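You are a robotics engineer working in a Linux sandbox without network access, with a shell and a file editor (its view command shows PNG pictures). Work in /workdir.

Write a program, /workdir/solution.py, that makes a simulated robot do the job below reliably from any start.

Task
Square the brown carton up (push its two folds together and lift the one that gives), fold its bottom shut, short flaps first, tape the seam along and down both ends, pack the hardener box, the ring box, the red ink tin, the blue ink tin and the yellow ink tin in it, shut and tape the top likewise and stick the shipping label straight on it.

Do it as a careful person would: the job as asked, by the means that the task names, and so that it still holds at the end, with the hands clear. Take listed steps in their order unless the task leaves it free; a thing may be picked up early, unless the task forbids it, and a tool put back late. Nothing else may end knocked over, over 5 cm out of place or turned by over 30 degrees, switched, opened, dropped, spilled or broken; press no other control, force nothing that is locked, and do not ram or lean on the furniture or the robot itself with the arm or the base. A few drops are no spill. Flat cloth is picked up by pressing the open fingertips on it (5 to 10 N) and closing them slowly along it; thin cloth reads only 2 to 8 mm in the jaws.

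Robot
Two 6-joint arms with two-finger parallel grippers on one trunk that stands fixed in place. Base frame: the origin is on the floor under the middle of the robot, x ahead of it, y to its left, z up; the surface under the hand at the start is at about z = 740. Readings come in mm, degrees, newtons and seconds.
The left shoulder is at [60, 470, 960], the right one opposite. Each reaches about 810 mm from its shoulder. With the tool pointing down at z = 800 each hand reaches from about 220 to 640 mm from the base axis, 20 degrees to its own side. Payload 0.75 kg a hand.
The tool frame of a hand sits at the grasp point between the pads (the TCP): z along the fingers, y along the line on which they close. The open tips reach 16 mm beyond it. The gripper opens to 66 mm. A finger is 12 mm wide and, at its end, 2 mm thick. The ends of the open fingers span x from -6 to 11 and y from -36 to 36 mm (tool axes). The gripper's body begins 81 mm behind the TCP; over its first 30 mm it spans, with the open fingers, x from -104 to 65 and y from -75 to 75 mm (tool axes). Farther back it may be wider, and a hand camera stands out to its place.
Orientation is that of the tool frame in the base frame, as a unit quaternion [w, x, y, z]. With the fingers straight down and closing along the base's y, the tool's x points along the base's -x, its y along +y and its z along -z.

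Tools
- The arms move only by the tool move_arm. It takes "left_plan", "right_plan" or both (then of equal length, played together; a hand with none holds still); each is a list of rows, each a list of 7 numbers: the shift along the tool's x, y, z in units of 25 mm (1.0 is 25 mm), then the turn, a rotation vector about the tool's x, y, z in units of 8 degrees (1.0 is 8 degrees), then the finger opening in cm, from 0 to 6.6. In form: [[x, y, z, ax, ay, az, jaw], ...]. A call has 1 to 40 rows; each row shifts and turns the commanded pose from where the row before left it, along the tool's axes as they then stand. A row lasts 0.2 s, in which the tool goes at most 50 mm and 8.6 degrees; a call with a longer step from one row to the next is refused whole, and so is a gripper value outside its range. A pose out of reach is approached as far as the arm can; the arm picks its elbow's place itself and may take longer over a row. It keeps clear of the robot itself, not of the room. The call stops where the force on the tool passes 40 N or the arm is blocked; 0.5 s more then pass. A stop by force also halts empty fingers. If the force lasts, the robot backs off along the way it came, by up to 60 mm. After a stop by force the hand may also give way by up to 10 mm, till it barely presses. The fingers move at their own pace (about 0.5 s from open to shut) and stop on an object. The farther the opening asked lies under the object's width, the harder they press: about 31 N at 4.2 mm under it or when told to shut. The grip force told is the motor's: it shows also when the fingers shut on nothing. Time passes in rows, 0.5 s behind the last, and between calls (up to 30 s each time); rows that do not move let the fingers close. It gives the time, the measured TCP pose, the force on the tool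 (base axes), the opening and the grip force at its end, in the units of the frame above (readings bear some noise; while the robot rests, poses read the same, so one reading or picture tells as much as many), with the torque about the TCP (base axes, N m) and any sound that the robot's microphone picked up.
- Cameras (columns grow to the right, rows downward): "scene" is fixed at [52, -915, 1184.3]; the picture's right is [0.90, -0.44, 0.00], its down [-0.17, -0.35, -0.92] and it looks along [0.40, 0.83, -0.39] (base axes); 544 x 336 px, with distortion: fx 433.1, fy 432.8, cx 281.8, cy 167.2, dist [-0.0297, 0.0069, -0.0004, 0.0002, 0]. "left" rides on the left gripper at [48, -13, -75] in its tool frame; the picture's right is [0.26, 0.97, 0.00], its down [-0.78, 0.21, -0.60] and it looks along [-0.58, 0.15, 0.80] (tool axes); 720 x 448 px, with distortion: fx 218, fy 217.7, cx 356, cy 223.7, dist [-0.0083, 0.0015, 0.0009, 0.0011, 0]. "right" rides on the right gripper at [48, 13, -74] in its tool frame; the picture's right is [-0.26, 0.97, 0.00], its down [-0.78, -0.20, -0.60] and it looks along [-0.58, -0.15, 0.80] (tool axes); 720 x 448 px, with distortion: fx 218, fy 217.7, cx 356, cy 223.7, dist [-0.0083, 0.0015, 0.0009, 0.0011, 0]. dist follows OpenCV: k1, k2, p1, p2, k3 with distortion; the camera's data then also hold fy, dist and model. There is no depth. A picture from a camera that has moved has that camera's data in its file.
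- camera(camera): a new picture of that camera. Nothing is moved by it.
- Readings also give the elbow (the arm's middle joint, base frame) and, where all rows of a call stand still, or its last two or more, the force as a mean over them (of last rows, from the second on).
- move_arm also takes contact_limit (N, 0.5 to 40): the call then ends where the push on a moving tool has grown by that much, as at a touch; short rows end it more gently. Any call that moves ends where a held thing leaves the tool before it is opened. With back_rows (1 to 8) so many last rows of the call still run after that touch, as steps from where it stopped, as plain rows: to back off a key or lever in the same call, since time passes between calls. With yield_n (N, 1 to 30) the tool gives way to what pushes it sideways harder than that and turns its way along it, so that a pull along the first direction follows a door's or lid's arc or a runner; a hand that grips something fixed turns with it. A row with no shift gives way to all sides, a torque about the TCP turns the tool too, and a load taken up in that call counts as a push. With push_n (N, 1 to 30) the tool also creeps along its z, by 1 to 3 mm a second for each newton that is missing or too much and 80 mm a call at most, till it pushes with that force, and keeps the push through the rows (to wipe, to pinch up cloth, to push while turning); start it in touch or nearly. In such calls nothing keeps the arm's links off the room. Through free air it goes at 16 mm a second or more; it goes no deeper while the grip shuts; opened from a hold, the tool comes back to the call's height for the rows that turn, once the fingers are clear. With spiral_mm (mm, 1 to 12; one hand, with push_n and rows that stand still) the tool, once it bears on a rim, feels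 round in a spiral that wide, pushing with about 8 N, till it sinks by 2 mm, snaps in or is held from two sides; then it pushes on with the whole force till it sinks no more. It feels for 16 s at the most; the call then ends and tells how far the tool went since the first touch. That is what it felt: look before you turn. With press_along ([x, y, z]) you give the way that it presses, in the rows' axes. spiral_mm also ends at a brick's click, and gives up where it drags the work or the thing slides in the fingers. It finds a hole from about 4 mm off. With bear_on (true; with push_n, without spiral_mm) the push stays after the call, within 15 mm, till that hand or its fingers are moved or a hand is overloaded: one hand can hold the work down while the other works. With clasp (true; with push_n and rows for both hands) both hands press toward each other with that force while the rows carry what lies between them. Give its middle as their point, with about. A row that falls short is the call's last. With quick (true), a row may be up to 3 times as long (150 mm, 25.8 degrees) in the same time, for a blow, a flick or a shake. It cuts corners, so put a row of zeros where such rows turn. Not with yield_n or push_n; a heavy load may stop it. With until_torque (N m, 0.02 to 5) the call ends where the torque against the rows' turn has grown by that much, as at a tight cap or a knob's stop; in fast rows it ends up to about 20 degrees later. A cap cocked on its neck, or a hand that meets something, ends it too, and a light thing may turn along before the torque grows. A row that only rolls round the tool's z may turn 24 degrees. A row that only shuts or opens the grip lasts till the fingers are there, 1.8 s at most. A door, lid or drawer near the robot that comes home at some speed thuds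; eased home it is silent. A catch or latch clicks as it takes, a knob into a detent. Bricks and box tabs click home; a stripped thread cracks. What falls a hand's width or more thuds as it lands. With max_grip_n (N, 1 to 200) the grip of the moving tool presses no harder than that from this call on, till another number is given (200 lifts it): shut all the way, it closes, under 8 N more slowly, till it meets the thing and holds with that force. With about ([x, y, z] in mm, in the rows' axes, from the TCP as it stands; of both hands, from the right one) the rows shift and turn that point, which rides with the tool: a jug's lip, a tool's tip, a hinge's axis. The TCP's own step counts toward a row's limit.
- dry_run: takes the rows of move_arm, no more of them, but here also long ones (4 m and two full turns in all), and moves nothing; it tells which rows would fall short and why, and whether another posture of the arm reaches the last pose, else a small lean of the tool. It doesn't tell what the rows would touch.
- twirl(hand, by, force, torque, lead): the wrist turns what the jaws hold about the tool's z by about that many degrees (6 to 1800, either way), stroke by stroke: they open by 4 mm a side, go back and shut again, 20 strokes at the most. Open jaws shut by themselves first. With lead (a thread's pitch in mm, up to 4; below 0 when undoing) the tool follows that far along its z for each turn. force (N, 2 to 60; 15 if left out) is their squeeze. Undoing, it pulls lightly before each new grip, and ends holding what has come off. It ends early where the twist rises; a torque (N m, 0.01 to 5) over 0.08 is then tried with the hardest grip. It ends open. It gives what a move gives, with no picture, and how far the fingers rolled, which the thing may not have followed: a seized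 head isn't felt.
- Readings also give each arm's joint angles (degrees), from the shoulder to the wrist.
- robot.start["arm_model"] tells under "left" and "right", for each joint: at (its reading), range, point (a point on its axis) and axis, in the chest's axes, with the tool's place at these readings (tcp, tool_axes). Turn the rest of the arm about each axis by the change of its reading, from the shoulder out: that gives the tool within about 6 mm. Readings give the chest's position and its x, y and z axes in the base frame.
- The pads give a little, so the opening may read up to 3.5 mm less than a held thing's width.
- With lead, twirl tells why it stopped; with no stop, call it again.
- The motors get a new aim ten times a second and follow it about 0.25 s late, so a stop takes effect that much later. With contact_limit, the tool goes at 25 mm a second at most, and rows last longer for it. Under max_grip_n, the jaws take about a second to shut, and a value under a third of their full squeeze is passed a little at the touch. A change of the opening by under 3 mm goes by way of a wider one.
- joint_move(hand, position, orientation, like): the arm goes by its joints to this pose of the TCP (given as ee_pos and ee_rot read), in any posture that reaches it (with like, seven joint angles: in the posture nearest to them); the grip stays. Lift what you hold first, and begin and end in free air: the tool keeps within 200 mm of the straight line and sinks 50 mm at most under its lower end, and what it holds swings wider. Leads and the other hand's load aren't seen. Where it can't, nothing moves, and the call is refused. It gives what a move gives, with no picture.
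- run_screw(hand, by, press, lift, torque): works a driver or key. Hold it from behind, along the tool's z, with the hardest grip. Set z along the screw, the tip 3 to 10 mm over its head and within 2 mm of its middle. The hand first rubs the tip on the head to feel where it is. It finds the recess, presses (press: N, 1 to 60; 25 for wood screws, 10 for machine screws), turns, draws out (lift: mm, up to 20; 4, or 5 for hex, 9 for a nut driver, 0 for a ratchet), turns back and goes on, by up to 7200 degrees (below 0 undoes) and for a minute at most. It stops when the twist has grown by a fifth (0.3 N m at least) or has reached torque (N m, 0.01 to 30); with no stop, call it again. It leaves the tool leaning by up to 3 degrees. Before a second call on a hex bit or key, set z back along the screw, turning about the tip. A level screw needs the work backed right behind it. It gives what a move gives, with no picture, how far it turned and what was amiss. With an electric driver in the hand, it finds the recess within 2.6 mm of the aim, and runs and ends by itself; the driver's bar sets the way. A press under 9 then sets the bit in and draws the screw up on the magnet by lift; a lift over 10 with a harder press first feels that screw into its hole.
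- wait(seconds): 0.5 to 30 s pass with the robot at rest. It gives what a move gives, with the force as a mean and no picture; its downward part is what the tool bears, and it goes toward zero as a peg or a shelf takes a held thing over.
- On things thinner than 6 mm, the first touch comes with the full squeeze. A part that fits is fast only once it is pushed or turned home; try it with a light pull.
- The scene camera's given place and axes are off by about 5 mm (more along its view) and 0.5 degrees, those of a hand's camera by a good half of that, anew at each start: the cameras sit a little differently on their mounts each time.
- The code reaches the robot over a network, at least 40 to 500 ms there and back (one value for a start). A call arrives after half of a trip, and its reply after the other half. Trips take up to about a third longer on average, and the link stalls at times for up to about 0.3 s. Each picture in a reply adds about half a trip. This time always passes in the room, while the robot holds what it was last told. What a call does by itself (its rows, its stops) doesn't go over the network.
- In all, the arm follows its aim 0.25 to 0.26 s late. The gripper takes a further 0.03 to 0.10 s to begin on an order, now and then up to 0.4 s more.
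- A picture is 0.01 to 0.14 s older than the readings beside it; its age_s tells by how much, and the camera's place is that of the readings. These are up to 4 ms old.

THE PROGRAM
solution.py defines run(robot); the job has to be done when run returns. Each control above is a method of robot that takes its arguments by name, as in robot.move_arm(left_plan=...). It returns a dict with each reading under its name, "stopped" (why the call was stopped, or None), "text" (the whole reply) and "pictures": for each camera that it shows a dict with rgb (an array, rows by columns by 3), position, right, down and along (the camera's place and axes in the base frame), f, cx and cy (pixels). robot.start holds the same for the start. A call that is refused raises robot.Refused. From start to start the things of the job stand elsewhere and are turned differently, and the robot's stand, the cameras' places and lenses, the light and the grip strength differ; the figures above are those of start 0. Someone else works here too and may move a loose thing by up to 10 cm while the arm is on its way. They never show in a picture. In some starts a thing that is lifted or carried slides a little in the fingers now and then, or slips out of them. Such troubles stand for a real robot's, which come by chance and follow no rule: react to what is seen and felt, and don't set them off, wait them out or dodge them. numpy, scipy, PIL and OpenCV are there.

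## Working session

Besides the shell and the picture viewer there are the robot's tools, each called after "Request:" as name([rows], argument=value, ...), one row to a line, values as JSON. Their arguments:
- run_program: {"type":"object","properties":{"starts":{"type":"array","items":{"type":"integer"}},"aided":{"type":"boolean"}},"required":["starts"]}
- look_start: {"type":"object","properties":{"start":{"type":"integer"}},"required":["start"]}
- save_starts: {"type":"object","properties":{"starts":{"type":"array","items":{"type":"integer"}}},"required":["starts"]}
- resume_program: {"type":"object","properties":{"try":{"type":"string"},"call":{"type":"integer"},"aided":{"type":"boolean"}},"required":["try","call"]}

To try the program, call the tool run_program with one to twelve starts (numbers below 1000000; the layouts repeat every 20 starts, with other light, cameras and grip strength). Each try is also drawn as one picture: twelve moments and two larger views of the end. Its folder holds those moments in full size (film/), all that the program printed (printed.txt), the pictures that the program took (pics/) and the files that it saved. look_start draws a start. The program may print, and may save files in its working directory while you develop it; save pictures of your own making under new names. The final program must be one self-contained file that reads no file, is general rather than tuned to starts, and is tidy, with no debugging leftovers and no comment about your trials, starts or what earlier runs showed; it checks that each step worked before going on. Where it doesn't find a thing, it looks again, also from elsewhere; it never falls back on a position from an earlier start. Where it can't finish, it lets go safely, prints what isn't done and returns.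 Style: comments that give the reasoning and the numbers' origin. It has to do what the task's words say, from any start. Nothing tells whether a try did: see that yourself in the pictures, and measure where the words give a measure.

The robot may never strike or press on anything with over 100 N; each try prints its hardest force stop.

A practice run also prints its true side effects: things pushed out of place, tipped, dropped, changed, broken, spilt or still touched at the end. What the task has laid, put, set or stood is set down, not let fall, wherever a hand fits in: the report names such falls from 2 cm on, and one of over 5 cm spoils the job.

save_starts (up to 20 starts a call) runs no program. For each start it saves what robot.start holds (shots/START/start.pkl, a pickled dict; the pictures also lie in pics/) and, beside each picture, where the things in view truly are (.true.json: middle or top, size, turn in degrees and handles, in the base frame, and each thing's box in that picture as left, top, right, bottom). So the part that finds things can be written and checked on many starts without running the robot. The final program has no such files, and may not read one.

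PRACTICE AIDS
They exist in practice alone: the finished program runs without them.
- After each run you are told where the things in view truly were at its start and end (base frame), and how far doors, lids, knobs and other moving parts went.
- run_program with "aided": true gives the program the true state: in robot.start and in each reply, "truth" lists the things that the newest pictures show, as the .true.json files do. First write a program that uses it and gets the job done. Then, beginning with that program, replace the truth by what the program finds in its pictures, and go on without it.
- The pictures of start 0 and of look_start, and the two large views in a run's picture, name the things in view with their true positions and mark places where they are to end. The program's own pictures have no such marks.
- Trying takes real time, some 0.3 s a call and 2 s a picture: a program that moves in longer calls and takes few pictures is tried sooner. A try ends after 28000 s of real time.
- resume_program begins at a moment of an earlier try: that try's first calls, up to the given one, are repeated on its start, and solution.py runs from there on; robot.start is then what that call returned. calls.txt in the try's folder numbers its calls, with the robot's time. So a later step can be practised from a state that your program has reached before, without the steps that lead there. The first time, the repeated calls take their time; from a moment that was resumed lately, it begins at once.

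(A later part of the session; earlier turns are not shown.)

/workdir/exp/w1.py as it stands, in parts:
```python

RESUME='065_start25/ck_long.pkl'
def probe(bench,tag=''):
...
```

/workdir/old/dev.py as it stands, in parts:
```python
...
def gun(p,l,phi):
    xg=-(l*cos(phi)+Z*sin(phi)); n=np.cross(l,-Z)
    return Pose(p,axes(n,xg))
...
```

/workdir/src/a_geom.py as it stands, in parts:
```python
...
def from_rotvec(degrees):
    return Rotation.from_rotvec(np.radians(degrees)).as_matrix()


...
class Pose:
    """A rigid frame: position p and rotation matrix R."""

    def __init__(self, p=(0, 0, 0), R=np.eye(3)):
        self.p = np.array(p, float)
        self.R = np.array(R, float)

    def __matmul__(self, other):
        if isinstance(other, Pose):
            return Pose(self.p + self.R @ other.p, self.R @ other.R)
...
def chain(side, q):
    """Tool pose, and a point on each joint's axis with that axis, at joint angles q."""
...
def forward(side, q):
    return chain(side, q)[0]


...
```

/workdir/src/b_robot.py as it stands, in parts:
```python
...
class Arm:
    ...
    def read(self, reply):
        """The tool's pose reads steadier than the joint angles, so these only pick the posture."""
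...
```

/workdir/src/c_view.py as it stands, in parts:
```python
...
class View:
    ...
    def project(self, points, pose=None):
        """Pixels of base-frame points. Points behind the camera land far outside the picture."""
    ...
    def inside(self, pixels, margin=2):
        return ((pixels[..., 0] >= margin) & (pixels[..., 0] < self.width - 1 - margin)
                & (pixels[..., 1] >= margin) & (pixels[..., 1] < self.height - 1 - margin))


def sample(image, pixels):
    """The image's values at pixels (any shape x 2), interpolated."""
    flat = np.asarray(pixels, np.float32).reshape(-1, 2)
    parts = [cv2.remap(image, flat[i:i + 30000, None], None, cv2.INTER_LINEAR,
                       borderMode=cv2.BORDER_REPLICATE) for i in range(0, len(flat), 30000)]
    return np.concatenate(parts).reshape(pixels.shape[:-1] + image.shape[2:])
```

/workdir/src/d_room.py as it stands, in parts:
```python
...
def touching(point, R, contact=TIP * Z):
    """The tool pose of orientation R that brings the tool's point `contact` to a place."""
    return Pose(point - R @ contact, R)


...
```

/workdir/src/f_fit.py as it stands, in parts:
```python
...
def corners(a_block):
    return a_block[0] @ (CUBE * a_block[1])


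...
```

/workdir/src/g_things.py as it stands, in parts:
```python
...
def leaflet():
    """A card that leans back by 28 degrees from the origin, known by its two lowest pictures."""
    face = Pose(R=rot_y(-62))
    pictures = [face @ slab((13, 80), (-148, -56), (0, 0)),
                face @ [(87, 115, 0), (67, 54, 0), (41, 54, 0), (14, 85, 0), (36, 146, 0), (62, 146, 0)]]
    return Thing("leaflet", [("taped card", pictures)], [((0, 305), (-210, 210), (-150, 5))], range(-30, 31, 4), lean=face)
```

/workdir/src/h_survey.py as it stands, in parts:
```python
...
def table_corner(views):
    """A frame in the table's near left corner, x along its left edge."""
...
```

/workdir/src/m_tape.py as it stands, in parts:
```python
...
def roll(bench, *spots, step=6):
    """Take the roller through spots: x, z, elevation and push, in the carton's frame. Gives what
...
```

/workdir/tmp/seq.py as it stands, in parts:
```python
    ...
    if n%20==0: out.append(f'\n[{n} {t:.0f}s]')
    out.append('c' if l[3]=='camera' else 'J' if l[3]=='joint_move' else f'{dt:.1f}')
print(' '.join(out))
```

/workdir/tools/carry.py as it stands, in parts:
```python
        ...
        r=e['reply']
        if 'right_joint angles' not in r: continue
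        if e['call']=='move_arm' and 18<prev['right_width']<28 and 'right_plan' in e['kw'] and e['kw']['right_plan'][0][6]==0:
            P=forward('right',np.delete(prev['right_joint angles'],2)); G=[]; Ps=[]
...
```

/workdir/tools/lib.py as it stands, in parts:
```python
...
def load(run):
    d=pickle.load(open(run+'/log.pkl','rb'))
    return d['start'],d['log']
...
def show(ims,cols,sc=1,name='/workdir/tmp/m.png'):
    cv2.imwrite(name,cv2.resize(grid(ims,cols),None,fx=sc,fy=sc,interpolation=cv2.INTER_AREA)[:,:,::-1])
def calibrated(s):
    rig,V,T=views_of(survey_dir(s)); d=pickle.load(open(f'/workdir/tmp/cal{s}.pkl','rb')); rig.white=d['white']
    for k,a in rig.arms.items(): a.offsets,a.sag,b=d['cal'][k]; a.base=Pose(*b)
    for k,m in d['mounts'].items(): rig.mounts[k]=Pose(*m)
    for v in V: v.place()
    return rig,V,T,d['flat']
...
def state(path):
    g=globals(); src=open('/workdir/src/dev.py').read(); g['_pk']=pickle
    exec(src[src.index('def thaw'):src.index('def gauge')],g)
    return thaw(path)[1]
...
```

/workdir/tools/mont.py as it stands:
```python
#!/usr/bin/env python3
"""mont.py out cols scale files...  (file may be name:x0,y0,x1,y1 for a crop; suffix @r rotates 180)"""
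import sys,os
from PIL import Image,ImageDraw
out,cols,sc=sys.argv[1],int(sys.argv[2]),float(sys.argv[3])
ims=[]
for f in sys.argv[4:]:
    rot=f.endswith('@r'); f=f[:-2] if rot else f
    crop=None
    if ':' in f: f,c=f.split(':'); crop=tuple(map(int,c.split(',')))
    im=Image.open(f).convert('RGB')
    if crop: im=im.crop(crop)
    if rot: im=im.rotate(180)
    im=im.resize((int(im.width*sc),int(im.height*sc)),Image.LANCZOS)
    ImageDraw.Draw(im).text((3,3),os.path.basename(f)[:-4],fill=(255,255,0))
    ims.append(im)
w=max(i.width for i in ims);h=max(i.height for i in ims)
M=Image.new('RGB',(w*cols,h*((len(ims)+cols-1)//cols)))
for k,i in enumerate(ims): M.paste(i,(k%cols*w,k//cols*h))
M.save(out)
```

```bash
cd /workdir && python3 tools/mont.py tmp/m.png 2 1 runs/074_start31/pics/32[5-8]*.png 2>/dev/null || (ls runs/074_start31/pics | tail; python3 tools/mont.py tmp/m.png 2 1 $(ls runs/074_start31/pics/*.png | tail -3)); grep -n 'JOINT_M' src/a_geom.py; sed -n '/^def flare/,/^def [a-z_]*(/p' src/l_flaps.py src/n_pack.py | head -50
cat > tmp/elb.py <<'E'
exec(open('/workdir/tools/lib.py').read())
import glob
for d in sorted(glob.glob('/workdir/runs/06[0-5]_*')):
    try: st,L=load(d)
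    except Exception as e: continue
    out=[]
    for side in SIDES:
        Q=[np.delete(e['reply'][side+'_joint angles'],2) for e in L if side+'_joint angles' in e['reply']]
        if not Q: continue
        E=np.array([chain(side,q)[1][2] for q in Q]); out.append((side[0],round(min(q[1] for q in Q)),E[:,0].min().round(),np.abs(E[:,1]).max().round()))
    print(d[-11:],out)
E
python3 tmp/elb.py
```

```text
370_scene.json
370_scene.png
371_left.json
371_left.png
372_right.json
372_right.png
121:JOINT_MIN = vec(-175, -104, 2, -175, -105, -175)
122:JOINT_MAX = vec(175, 70, 178, 175, 126, 175)
175:    return min((q - JOINT_MIN).min(), (JOINT_MAX - q).min(), q[2] - 12.0)
def flare(bench):
    for _ in range(3):
        if max(bench.carton.upper[2:]) > -16:
            bend_long_flaps(bench, FLARE)


def pack_item(bench, item, slot, mirror):
060_start20 [('l', -16, np.float64(38.0), np.float64(490.0)), ('r', -36, np.float64(62.0), np.float64(600.0))]
060_start21 [('l', -16, np.float64(39.0), np.float64(491.0)), ('r', -37, np.float64(54.0), np.float64(601.0))]
061_start20 [('l', 11, np.float64(115.0), np.float64(368.0)), ('r', 11, np.float64(175.0), np.float64(465.0))]
062_start20 [('l', -16, np.float64(48.0), np.float64(490.0)), ('r', -10, np.float64(65.0), np.float64(469.0))]
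063_start20 [('l', -30, np.float64(4.0), np.float64(551.0)), ('r', -25, np.float64(-9.0), np.float64(612.0))]
064_start21 [('l', -28, np.float64(7.0), np.float64(543.0)), ('r', -37, np.float64(12.0), np.float64(602.0))]
064_start22 [('l', -29, np.float64(10.0), np.float64(550.0)), ('r', -37, np.float64(-28.0), np.float64(602.0))]
064_start23 [('l', -28, np.float64(7.0), np.float64(542.0)), ('r', -58, np.float64(-150.0), np.float64(599.0))]
064_start24 [('l', -30, np.float64(-22.0), np.float64(553.0)), ('r', -37, np.float64(-27.0), np.float64(601.0))]
065_start25 [('l', -28, np.float64(8.0), np.float64(541.0)), ('r', -36, np.float64(11.0), np.float64(600.0))]
065_start26 [('l', -30, np.float64(1.0), np.float64(551.0)), ('r', -38, np.float64(-75.0), np.float64(600.0))]
065_start27 [('l', -29, np.float64(11.0), np.float64(550.0)), ('r', -36, np.float64(-29.0), np.float64(597.0))]
065_start28 [('l', -29, np.float64(3.0), np.float64(541.0)), ('r', -36, np.float64(16.0), np.float64(601.0))]
065_start29 [('l', -30, np.float64(5.0), np.float64(550.0)), ('r', -37, np.float64(-0.0), np.float64(602.0))]
065_start30 [('l', -23, np.float64(28.0), np.float64(525.0)), ('r', -37, np.float64(-38.0), np.float64(620.0))]
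```

View /workdir/tmp/m.png

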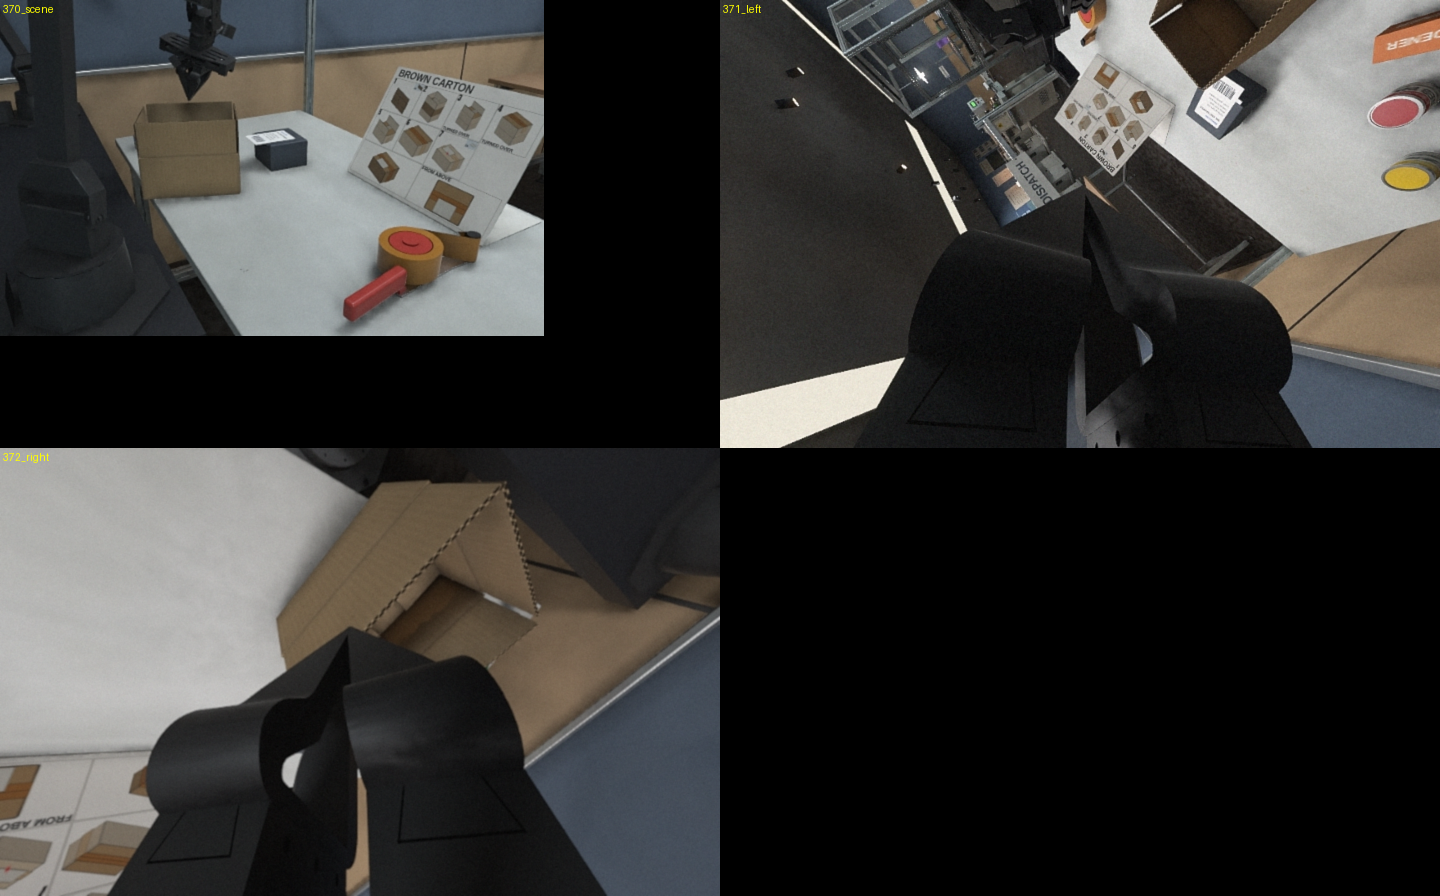

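```bash
cd /workdir && cat tools/lib.py; ls runs | grep -E 'start(11|31)$'; ls runs/*/ck_survey.pkl | wc -l
```

```text
import pickle,sys,glob,json,os
for _f in sorted(glob.glob('/workdir/src/[a-y]_*.py')): exec(compile(open(_f).read(),_f,'exec'))
np.set_printoptions(precision=1,suppress=True,linewidth=200)
def load(run):
    d=pickle.load(open(run+'/log.pkl','rb'))
    return d['start'],d['log']
def pic(run,e):
    (c,p),=e['reply']['pictures'].items()
    return c,dict(p,rgb=cv2.imread(run+'/'+p['file'])[:,:,::-1])
def aims(st,L):
    """yield (entry, {side:(q,q_aim)}) for the move calls of a whole (not resumed) run"""
    A={s:forward(s,np.delete(st[s+'_joint angles'],2)) for s in SIDES}
    for e in L:
        if e['call']!='move_arm': continue
        r=e['reply'];o={}
        for s in SIDES:
            q=np.delete(r[s+'_joint angles'],2)
            for row in e['kw'].get(s+'_plan',[]): A[s]=A[s]@Pose(vec(*row[:3])*25,from_rotvec(vec(*row[3:6])*8))
            if r['stopped']: A[s]=forward(s,q)
            o[s]=(q,inverse(s,A[s],q))
        yield e,o
def survey_dir(s): return f'/workdir/runs/{40+s//10:03d}_start{s}'
def all_truth(st,L):
    T={}
    for r in [st]+[e['reply'] for e in L]:
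        for t in r.get('truth',[]): T[(t['name'],tuple(t['centre'])) if t['name']=='ink tin' else t['name']]=t
    return T
class _Still:
    def __init__(self,st): self.start=st
def views_of(run,rig=None,want=None):
    st,L=load(run); rig=rig or Rig(_Still(st)); out=[]
    for a in rig.arms.values(): a.read(st)
    for e in L:
        if e['call']=='camera':
            if want is None or e['n'] in want:
                c,p=pic(run,e); v=View(rig,c,p); v.n=e['n']; v.truth=e['reply'].get('truth'); out.append(v)
        elif 'left_joint angles' in e['reply']:
            for a in rig.arms.values(): a.read(e['reply']); a.jaw=a.width
    return rig,out,all_truth(st,L)
def grid(ims,cols):
    h=max(i.shape[0] for i in ims); w=max(i.shape[1] for i in ims); M=np.zeros((h*-(-len(ims)//cols),w*cols,3),np.uint8)
    for k,i in enumerate(ims): M[k//cols*h:k//cols*h+i.shape[0],k%cols*w:k%cols*w+i.shape[1]]=i if i.ndim==3 else i[...,None]
    return M
def show(ims,cols,sc=1,name='/workdir/tmp/m.png'):
    cv2.imwrite(name,cv2.resize(grid(ims,cols),None,fx=sc,fy=sc,interpolation=cv2.INTER_AREA)[:,:,::-1])
def calibrated(s):
    rig,V,T=views_of(survey_dir(s)); d=pickle.load(open(f'/workdir/tmp/cal{s}.pkl','rb')); rig.white=d['white']
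    for k,a in rig.arms.items(): a.offsets,a.sag,b=d['cal'][k]; a.base=Pose(*b)
    for k,m in d['mounts'].items(): rig.mounts[k]=Pose(*m)
    for v in V: v.place()
    return rig,V,T,d['flat']
def drawn(v,parts,blocks=(),reach=4,crop=None,z=2):
    im=cv2.resize(v.rgb,None,fx=z,fy=z,interpolation=cv2.INTER_CUBIC); allp=[]
    for paint,solids in parts:
        o=Outline(v,solids,paint,reach,blocks); at=v.project(o.points(np.vstack(solids)))
        for a,e,op,f in zip(at,o.edge,o.open,o.found):
            if op: cv2.circle(im,tuple(np.int32(np.round((a+.5)*z-.5))),1,(0,255,0) if f and np.linalg.norm(a-e)<2 else (255,0,255),-1); allp.append(a)
    if crop:
        c=np.mean(allp,0) if allp else vec(360,224); x=int(np.clip(c[0]-crop/2,0,v.width-crop)*z); y=int(np.clip(c[1]-crop/2,0,v.height-crop)*z)
        im=im[y:y+int(crop*z),x:x+int(crop*z)]
    return im
def state(path):
    g=globals(); src=open('/workdir/src/dev.py').read(); g['_pk']=pickle
    exec(src[src.index('def thaw'):src.index('def gauge')],g)
    return thaw(path)[1]
def seen(ck,run,want):
    D=state(ck); rig,V,T=views_of('/workdir/runs/'+run,D['rig'],want); return D,D['bench'],V
def unrolled(v,c):
    s,y=np.meshgrid(np.arange(-215,215.),np.arange(83,-84.,-1)); over=np.maximum(np.abs(s)-HALF_LENGTH,0)
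    P=c.pose@np.stack([np.clip(s,-HALF_LENGTH,HALF_LENGTH),y,HALF_HEIGHT-over],-1); N=np.where(over[...,None]>0,np.sign(s)[...,None]*X,Z)@c.pose.R.T
    im=sample(v.rgb,v.project(P))*(((v.pose.p-P)*N).sum(-1)>0)[...,None]; im=np.uint8(255*(im/255)**0.7)
    im[83,::4]=im[59,::8]=im[107,::8]=255
    for k in (-164,-114,114,164): im[::4,215+k]=255
    return im
041_start11
070_start31
074_start31
22
```

```bash
cd /workdir && cat > tmp/wall.py <<'E'
exec(open('/workdir/tools/lib.py').read())
ims=[]
for s in range(20):
    rig,V,T,flat=calibrated(s); t=table_corner(V)
    # plane sweep: wall plane at y=d in the table frame; agreement of blue/tan boundary height over the views
    out=[]
    xs,zs=np.meshgrid(np.arange(-300,500,4.),np.arange(600,-300,-3.))
    for d in range(0,220,10):
        P=t@np.stack([xs,np.full(xs.shape,d),zs],-1); B=[];W=[]
        for v in V:
            px=v.project(P); c=sample(v.rgb,px).astype(float); w=v.inside(px)*(sample(v.free,px)>.99)*(c.sum(-1)>100)
            b=np.clip((c[...,2]-c[...,0])/(c.sum(-1)+1)*20,-1,1); w=w*(np.abs(b)>.7); B.append(np.sign(b)*w); W.append(w)
        B=np.sum(B,0); W=np.sum(W,0); m=zs>20
        out.append((W-np.abs(B))[m].sum()/W[m].sum())
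    d=10*np.argmin(out); print(s,t.p.round(),round(t.yaw,1),d,(np.array(out)*1000).round()[::2],'wall y at x=-19',(t@vec(-19-t.p[0],d,0)).round())
    if s in (11,3,7,14):
        P=t@np.stack([xs,np.full(xs.shape,d),zs],-1); k=np.argsort([-(v.inside(v.project(P))*sample(v.free,v.project(P))).sum() for v in V])[0]; ims.append(V[k].rgb)
show(ims,2)
E
python3 tmp/wall.py
```

```text
0 [247. 448. 740.] 0.2 130 [38. 29. 22. 11.  4.  2.  0.  0.  0.  0.  0.] wall y at x=-19 [-20. 577. 740.]
1 [259. 549. 740.] -0.2 30 [2. 0. 0. 0. 0. 0. 0. 0. 0. 0. 0.] wall y at x=-19 [-19. 580. 740.]
2 [194. 496. 740.] 0.5 110 [6. 5. 4. 2. 1. 0. 0. 0. 0. 0. 0.] wall y at x=-19 [-20. 604. 740.]
3 [248. 448. 740.] 0.5 110 [21. 20. 17. 13.  6.  1.  0.  0.  0.  0.  0.] wall y at x=-19 [-20. 556. 740.]
4 [202. 495. 740.] 0.0 140 [29. 26. 22. 17. 11.  7.  2.  0.  0.  0.  0.] wall y at x=-19 [-19. 635. 740.]
5 [248. 449. 740.] 0.2 140 [10.  8.  7.  5.  4.  2.  1.  0.  1.  1.  1.] wall y at x=-19 [-19. 588. 740.]
6 [198. 494. 740.] 0.1 110 [22. 18. 12.  7.  2.  1.  0.  0.  0.  0.  0.] wall y at x=-19 [-19. 604. 740.]
7 [183. 452. 740.] -0.6 40 [10.  1.  0.  0.  0.  0.  0.  0.  0.  0.  0.] wall y at x=-19 [-19. 494. 740.]
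8 [250. 447. 740.] -0.1 110 [38. 29. 21. 15.  7.  8.  7.  8.  7. 10. 14.] wall y at x=-19 [-19. 558. 740.]
9 [178. 547. 740.] -0.3 150 [53. 41. 31. 25. 27. 27. 20.  6.  0.  0.  0.] wall y at x=-19 [-18. 698. 740.]
10 [171. 449. 740.] 0.1 160 [56. 63. 71. 80. 89. 88. 50.  4.  0.  0.  0.] wall y at x=-19 [-19. 609. 740.]
11 [251. 448. 740.] 0.1 190 [23. 20. 17. 14. 10.  8.  4.  2.  0.  0.  0.] wall y at x=-19 [-19. 638. 740.]
12 [299. 495. 740.] 0.0 170 [11. 11. 10.  7.  5.  4.  3.  2.  2.  2.  2.] wall y at x=-19 [-19. 665. 740.]
13 [198. 449. 740.] -0.1 110 [28. 22. 14.  8.  4.  1.  1.  1.  1.  1.  2.] wall y at x=-19 [-19. 559. 740.]
14 [249. 499. 740.] 0.5 80 [8. 5. 3. 1. 0. 0. 0. 0. 0. 0. 0.] wall y at x=-19 [-20. 577. 740.]
15 [203. 499. 740.] -0.0 140 [20. 16. 12.  8.  6.  3.  0.  0.  0.  0.  0.] wall y at x=-19 [-19. 639. 740.]
16 [173. 445. 740.] -0.2 140 [21. 20. 17. 15. 10.  7.  1.  0.  0.  0.  0.] wall y at x=-19 [-18. 586. 740.]
17 [247. 446. 740.] 0.2 130 [5. 7. 8. 9. 9. 6. 1. 0. 0. 0. 0.] wall y at x=-19 [-19. 575. 740.]
18 [157. 446. 740.] 0.4 170 [6. 7. 7. 8. 8. 9. 6. 3. 0. 0. 0.] wall y at x=-19 [-20. 615. 740.]
19 [201. 495. 740.] -0.0 100 [26. 18. 13.  8.  1.  0.  0.  0.  0.  0.  0.] wall y at x=-19 [-19. 595. 740.]
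```

View /workdir/tmp/m.png

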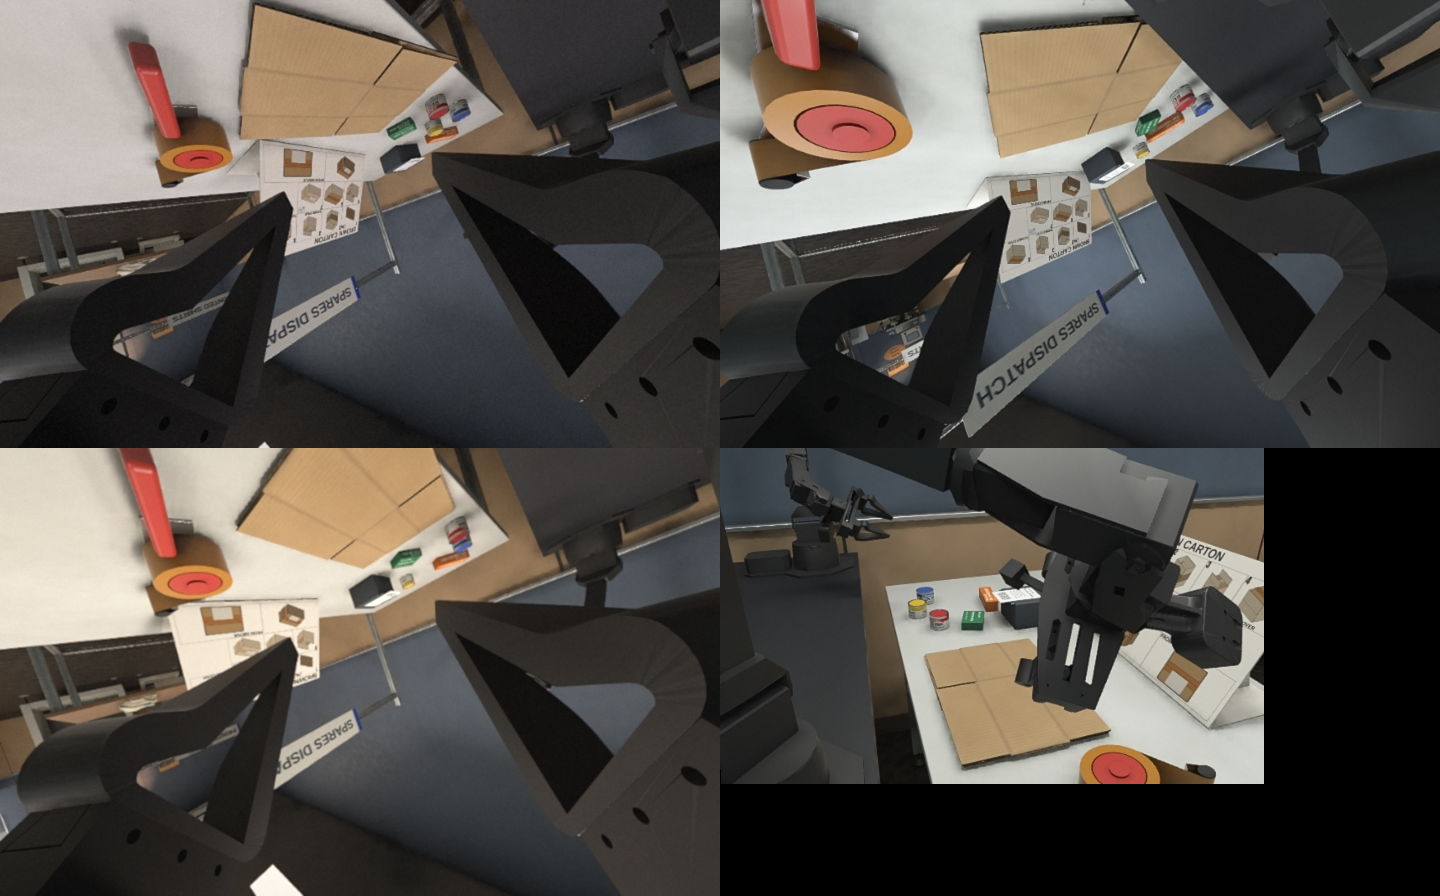

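```bash
cd /workdir; grep -H 'left the tool' runs/06[3-5]*/dev.txt | grep -v TROUBLE | cut -c6-110; cat src/m_tape.py
```

```text
063_start20/dev.txt:[180 288s] stopped: stopped in row 1 (left hand): the held thing left the tool; the c
063_start20/dev.txt:[477 770s] stopped: stopped in row 1 (left hand): the held thing left the tool; the c
063_start20/dev.txt:[513 830s] stopped: stopped in row 1 (left hand): the held thing left the tool; the c
064_start21/dev.txt:[169 274s] stopped: stopped in row 3 (left hand): the held thing left the tool; the c
064_start21/dev.txt:[170 275s] stopped: stopped in row 3 (left hand): the held thing left the tool; the c
064_start21/dev.txt:[172 278s] stopped: stopped in row 3 (right hand): the held thing left the tool; the 
064_start21/dev.txt:[173 279s] stopped: stopped in row 2 (right hand): the held thing left the tool; the 
064_start21/dev.txt:[973 1626s] stopped: stopped in row 3 (left hand): the held thing left the tool; the 
064_start21/dev.txt:[974 1628s] stopped: stopped in row 4 (left hand): the held thing left the tool; the 
064_start22/dev.txt:[172 311s] stopped: stopped in row 1 (left hand): the held thing left the tool; the c
064_start22/dev.txt:[525 984s] stopped: stopped in row 3 (right hand): the held thing left the tool; the 
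064_start22/dev.txt:[527 987s] stopped: stopped in row 1 (left hand): the held thing left the tool; the c
064_start23/dev.txt:[168 330s] stopped: stopped in row 3 (right hand): the held thing left the tool; the 
064_start23/dev.txt:[169 332s] stopped: stopped in row 3 (right hand): the held thing left the tool; the 
064_start23/dev.txt:[170 333s] stopped: stopped in row 1 (right hand): the held thing left the tool; the 
064_start23/dev.txt:[171 334s] stopped: stopped in row 1 (left hand): the held thing left the tool; the c
064_start23/dev.txt:[172 337s] stopped: stopped in row 8 (left hand): the held thing left the tool; the c
064_start23/dev.txt:[173 338s] stopped: stopped in row 4 (right hand): the held thing left the tool; the 
064_start23/dev.txt:[538 1057s] stopped: stopped in row 2 (left hand): the held thing left the tool; the 
064_start23/dev.txt:[539 1058s] stopped: stopped in row 2 (left hand): the held thing left the tool; the 
064_start23/dev.txt:[540 1059s] stopped: stopped in row 1 (left hand): the held thing left the tool; the 
064_start23/dev.txt:[709 1392s] stopped: stopped in row 18 (right hand): the held thing left the tool; th
064_start24/dev.txt:[160 281s] stopped: stopped in row 1 (right hand): the held thing left the tool; the 
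064_start24/dev.txt:[161 282s] stopped: stopped in row 2 (right hand): the held thing left the tool; the 
064_start24/dev.txt:[465 810s] stopped: stopped in row 1 (left hand): the held thing left the tool; the c
064_start24/dev.txt:[466 812s] stopped: stopped in row 8 (left hand): the held thing left the tool; the c
065_start25/dev.txt:[206 340s] stopped: stopped in row 1 (left hand): the held thing left the tool; the c
065_start25/dev.txt:[582 989s] stopped: stopped in row 2 (left hand): the held thing left the tool; the c
065_start25/dev.txt:[583 990s] stopped: stopped in row 3 (left hand): the held thing left the tool; the c
065_start26/dev.txt:[173 338s] stopped: stopped in row 3 (left hand): the held thing left the tool; the c
065_start26/dev.txt:[176 343s] stopped: stopped in row 5 (right hand): the held thing left the tool; the 
065_start26/dev.txt:[479 946s] stopped: stopped in row 3 (right hand): the held thing left the tool; the 
065_start26/dev.txt:[480 948s] stopped: stopped in row 3 (left hand): the held thing left the tool; the c
065_start26/dev.txt:[481 950s] stopped: stopped in row 3 (left hand): the held thing left the tool; the c
065_start26/dev.txt:[530 1045s] stopped: stopped in row 32 (right hand): the held thing left the tool; th
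065_start27/dev.txt:[188 301s] stopped: stopped in row 1 (right hand): the held thing left the tool; the 
065_start28/dev.txt:[191 298s] stopped: stopped in row 3 (left hand): the held thing left the tool; the c
065_start28/dev.txt:[192 300s] stopped: stopped in row 3 (right hand): the held thing left the tool; the 
065_start28/dev.txt:[487 773s] stopped: stopped in row 3 (right hand): the held thing left the tool; the 
065_start29/dev.txt:[319 550s] stopped: stopped in row 1 (left hand): the held thing left the tool; the c
065_start29/dev.txt:[616 1044s] stopped: stopped in row 1 (left hand): the held thing left the tool; the 
065_start30/dev.txt:[143 252s] stopped: stopped in row 2 (right hand): the held thing left the tool; the 
065_start30/dev.txt:[144 253s] stopped: stopped in row 3 (left hand): the held thing left the tool; the c
065_start30/dev.txt:[547 835s] stopped: stopped in row 3 (left hand): the held thing left the tool; the c
065_start30/dev.txt:[548 837s] stopped: stopped in row 3 (left hand): the held thing left the tool; the c


# ----------------------------------------------------------------------------------------------
# Taping. The right hand runs the gun up the +x end wall, along the seam and down the other end.
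# ----------------------------------------------------------------------------------------------

FIRST_TAIL, LAST_TAIL = 54.0, 64.0          # how far under the top the roller starts and ends
# The handle's elevation at the first end, on top and at the other end, where the blade would meet
# the wall from 46 degrees on.
STEEP, UPRIGHT, TRAILING = 87.0, 78.0, 34.0
PRIED = 1.1     # degrees that the gun turns in the jaws for each newton that it pushes on a wall
SIDE_X, TOP_Z = HALF_LENGTH + ROLLER_RADIUS, HALF_HEIGHT + ROLLER_RADIUS


def gun_at(carton, x, z, elevation):
    """The gun with its roller's middle over the seam, its handle raised on the leading side."""
    return carton.pose @ touching(vec(x, 0, z), axes(-Y, X * cos(elevation) - Z * sin(elevation)), ROLLER)


def hand_at(carton, grip, x, z, elevation, push=0):
    push = push + np.zeros(3)
    return Press(gun_at(carton, x, z, elevation) @ grip.turned(rot_z(PRIED * push[0])), carton.pose.R @ push)


def across_seam(carton, height):
    """The open fingers, one on each long flap, near the end that is taped last."""
    return carton.pose @ touching(vec(-70, 0, HALF_HEIGHT + height), attitude(33, 180, 180), TOE)


def beside_seam(carton, height):
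    return carton.pose @ touching(vec(-20, 60, HALF_HEIGHT + height), attitude(33, 90, 270), HEEL)


def taping_room(bench, carton, grip):
    rig, blocks, low = bench.rig, bench.blocks(bench.carton, bench.gun), HALF_HEIGHT - LAST_TAIL
    stroke = [(SIDE_X + 35, low, STEEP), (SIDE_X, HALF_HEIGHT - 12, STEEP - 4, -6 * X), (SIDE_X + 5, TOP_Z + 15, STEEP - 4),
              (0, TOP_Z, UPRIGHT), (-100, TOP_Z, 70), (-SIDE_X - 8, TOP_Z, TRAILING), (-SIDE_X, low, TRAILING, 6 * X),
              (-SIDE_X - 25, low, 80)]
    room, q = ease(rig.right, [hand_at(carton, grip, *spot) for spot in stroke], blocks, 22, gun_balls(grip))
    return min(room, ease(rig.left, [across_seam(carton, 70), across_seam(carton, 0), beside_seam(carton, 30)], blocks)[0]), q


def taping_place(bench, carton):
    """Once its bottom is shut, the carton is also to be labelled there."""
    options = []
    for place in product(range(325, 410, 15), range(-120, -55, 15), (-22, -28, -34, -40)):
        carton = carton.at(*place)
        room = min(footing(bench, carton), pinch_plan(bench, [carton])[0] + 5,
                   *(taping_room(bench, carton, grip)[0] for grip in GUN_SWUNG[::2]))
        options.append((room - np.linalg.norm(place - vec(365, -85, -26)) / 15, vec(*place)))
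    if carton.lower[0]:
        options = [(min(room, label_plan(bench, carton.but(upper=[90] * 4).at(*place))[0]) + room / 20, place)
                   for room, place in options if room > -5]
    return best(options, "tape the carton", -5)[0]


def hold_down(rig, pose, heights):
    """The left hand comes down on pose(height), harder and harder."""
    rig.work(left=[Press(pose(height), -push * Z) for height, push in heights])


def roll(bench, *spots, step=6):
    """Take the roller through spots: x, z, elevation and push, in the carton's frame. Gives what
    was heard on the way."""
    rig, carton = bench.rig, bench.carton.but(pose=bench.carton.pose.moved(-bench.gun_shift))
    rig.heard = ""
    stopped = rig.move(right=[hand_at(carton, bench.gun_grip, *spot) for spot in spots], step=step, turn=min(step / 2, 3))
    tell(str(np.round(spots[-1][:3])))
    if not holds_gun(rig.right):
        raise Slipped(bench.gun)
    if stopped:
        raise Trouble(f"the tape gun was stopped ({stopped})")
    return rig.heard


def along_wall(bench, end, *spots):
    """Roll between two depths under the top, at their elevations. Gives whether two stretches of
    tape were heard in a row; till then it is tried again, harder and farther down."""
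    heard = ""
    for push, deeper in ((6, 1), (7.5, 1.15), (9, 1.25)):
        start, finish = ((HALF_HEIGHT - deeper * depth, elevation) for depth, elevation in spots)
        roll(bench, (end * (SIDE_X + 7), *start))
        bench.rig.settle(bench.rig.right)
        heard += roll(bench, (end * SIDE_X, *start, -end * push * X), step=3)
        heard += roll(bench, (end * SIDE_X, *finish, -end * push * X), step=3)
        roll(bench, (end * (SIDE_X + 2), *finish), step=3)
        if re.search(r"rip\W*rip", heard):
            return True
    return False


def tape_seam(bench):
    """The tape sticks only where the roller presses it with over 3 N, and is then heard ripping
    off the roll. The roller would catch on the flaps' cut ends, so it goes round both edges in the
    air, which draws the tape tight over them. Gives whether tape was heard on both end walls."""
    rig, carton, left, right = bench.rig, bench.carton, bench.rig.left, bench.rig.right
    low, inner = HALF_HEIGHT - LAST_TAIL, HALF_LENGTH - 12
    left.jaw = OPEN
    q = taping_room(bench, carton, bench.gun_grip)[1]
    travel(rig, bench.blocks(bench.gun), left=across_seam(carton, 85), right=q - right.error(q))
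    if not bench.carton_stayed():
        return False
    rig.move(left=across_seam(carton, 68), step=9)
    rig.settle(left, within=1, tries=3)
    hold_down(rig, lambda height: across_seam(carton, height), ((50, 0), (35, 2), (18, 7), (0, 15)))
    sight_gun(bench, ("scene", "left"))
    first = along_wall(bench, 1, (FIRST_TAIL, STEEP), (13, STEEP - 4))
    roll(bench, (SIDE_X + 2, TOP_Z + 10, STEEP - 4), (inner, TOP_Z + 10, UPRIGHT))
    sight_gun(bench, ("scene", "left"))
    roll(bench, (inner, TOP_Z + 6, UPRIGHT))
    rig.settle(right)
    roll(bench, (inner, TOP_Z, UPRIGHT, -10 * Z), (15, TOP_Z, UPRIGHT, -10 * Z))
    # The roller and the tape now keep the flaps shut, while the left hand makes way.
    rig.move(left=[across_seam(carton, 0), across_seam(carton, 25), beside_seam(carton, 25)], step=15)
    hold_down(rig, lambda height: beside_seam(carton, height), ((10, 0), (0, 15)))
    sight_gun(bench)
    roll(bench, (-inner - 6, TOP_Z, 66, -10 * Z))
    roll(bench, (-inner - 6, TOP_Z + 6, 66), (-SIDE_X - 8, TOP_Z + 2, TRAILING))
    sight_gun(bench, ("scene",))
    last = along_wall(bench, -1, (20, TRAILING), (LAST_TAIL, TRAILING))
    # Tipped up and drawn away, the gun parts the tape.
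    roll(bench, (-SIDE_X - 30, low, 65), (-SIDE_X - 70, HALF_HEIGHT, 80), (-SIDE_X - 60, TOP_Z + 55, 80), step=10)
    rig.move(left=[beside_seam(carton, 0), beside_seam(carton, 60)], step=15)
    bench.carton = carton.but(upper=[90] * 4)
    return first and last


def tape_share(carton, view, face, stretch):
    """On how much of a stretch along a face's x the view shows tape: some colour differs from
    the card's to both sides by 12 %. None if the view does not show the face."""
    along, across = np.meshgrid(np.arange(*stretch, 4.0), np.arange(-40, 41, 4.0))
    points = carton.pose @ face @ np.stack([along, across, 0 * along], -1)
    pixels, off = view.project(points), np.abs(across[:, 0])
    facing = unit(view.pose.p - points.mean((0, 1))) @ (carton.pose @ face).R[:, 2]
    if facing < 0.3 or (view.inside(pixels) * sample(view.free, pixels)).mean() < 0.9:
        return None
    colours = np.log(sample(np.float32(view.rgb), pixels) + 2)
    contrast = np.abs(np.median(colours[off < 13], axis=0) - np.median(colours[off > 31], axis=0)).max(1)
    note("tape", (view.camera, facing, contrast[::1 + len(contrast) // 14] * 100))
    return np.mean(contrast > 0.12)


def tape_shown(bench):
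    """Whether the long flaps stay shut with tape along their seam, and whether no end wall is seen
    without tape on its upper 45 mm. The seam is judged in the best view, since tape may glare."""
    rig, views = bench.rig, bench.views_round(bench.carton.pose.p)
    carton, ends, others = bench.sight_standing((1, 1, 15, 15), views), {}, None
    seam = max(tape_share(carton, view, Pose(HALF_HEIGHT * Z), (-100, 101)) or 0 for view in views)
    if min(carton.upper[2:]) < 70 or seam < 0.85:
        return False, False
    for side, k in END_OF.items():
        # Only between the fingers can a camera look so nearly level with the tool pointing down.
        arm, wall = rig.arms[side], carton.wall(k)
        ends[side] = bench.viewpoint(arm, wall @ (25 * Z), wall.yaw, 55, 230, others, unit(-15 * Z - arm.eye.p))
        others = balls_of(arm, ends[side])
    travel(rig, bench.blocks(), **ends)
    tails = [tape_share(carton, rig.look(side), Pose(R=rot_z(180 * k)) @ Pose((HALF_LENGTH, 0, HALF_HEIGHT), rot_y(90)), (9, 46))
             for side, k in END_OF.items()]
    return True, all(share is None or share > 0.65 for share in tails)
```

View /workdir/runs/070_start33/film.png

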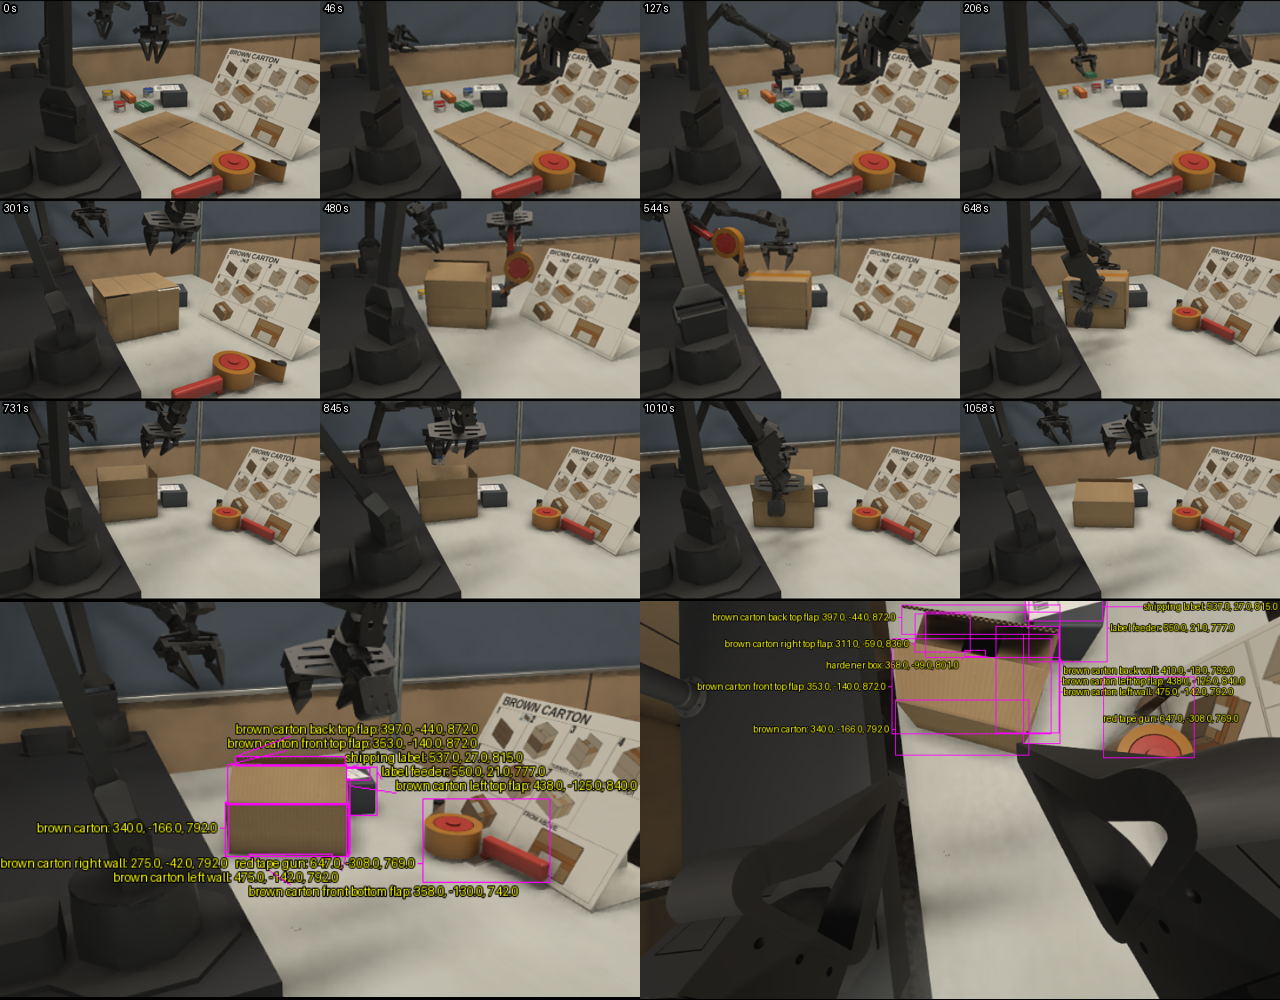

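```bash
cd /workdir && cat > tmp/track.py <<'E'
exec(open('/workdir/tools/lib.py').read())
from PIL import Image
ims=[]
for run in sys.argv[1:]:
    st,L=load('/workdir/runs/'+run); b=state(run+'/ck_long.pkl')['bench']
    im=np.full((400,560,3),255,np.uint8); px=lambda p:(int(150-p[1]/2),int(420-p[0]/2))
    for bl in [STAND_BLOCK,*b.carton.blocks,*b.gun.blocks,*b.leaflet.blocks,*b.feeder.blocks]: cv2.polylines(im,[cv2.convexHull(np.int32([px(p) for p in corners(bl)]))],True,(150,150,150))
    cv2.line(im,px(b.table.p),px(b.table@vec(0,-1300,0)),(0,0,0))
    A=forward('right',np.delete(st['right_joint angles'],2)); w=66; k=0
    for e in L:
        r=e['reply']
        if e['call']=='joint_move' and e['kw']['hand']=='right': A=Pose(e['kw']['position'],Rotation.from_quat(np.roll(e['kw']['orientation'],-1)).as_matrix())
        if e['call']!='move_arm': continue
        for row in e['kw'].get('right_plan',[]):
            A=A@Pose(vec(*row[:3])*25,from_rotvec(vec(*row[3:6])*8))
            if 15<w<34 and row[6]==0:
                G=A@GUN_SWUNG[1].inv(); c=G@GUN_WEIGHT; h=np.clip((c[2]-800)/350,0,1); k+=1
                cv2.circle(im,px(c),2,(int(255*h),0,int(255-255*h)),-1)
                if k%8==0: cv2.line(im,px(G@TAIL),px(G@ROLLER),(0,180,0)); cv2.putText(im,'%.0f'%((c[2]-740)/10),px(c),0,0.35,(0,0,0))
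        if r['stopped']: A=forward('right',np.delete(r['right_joint angles'],2))
        w=r['right_width']
    ims.append(im)
show(ims,2)
E
python3 tmp/track.py 065_start25 065_start27 065_start28 065_start30
```

```text
(no output)
```

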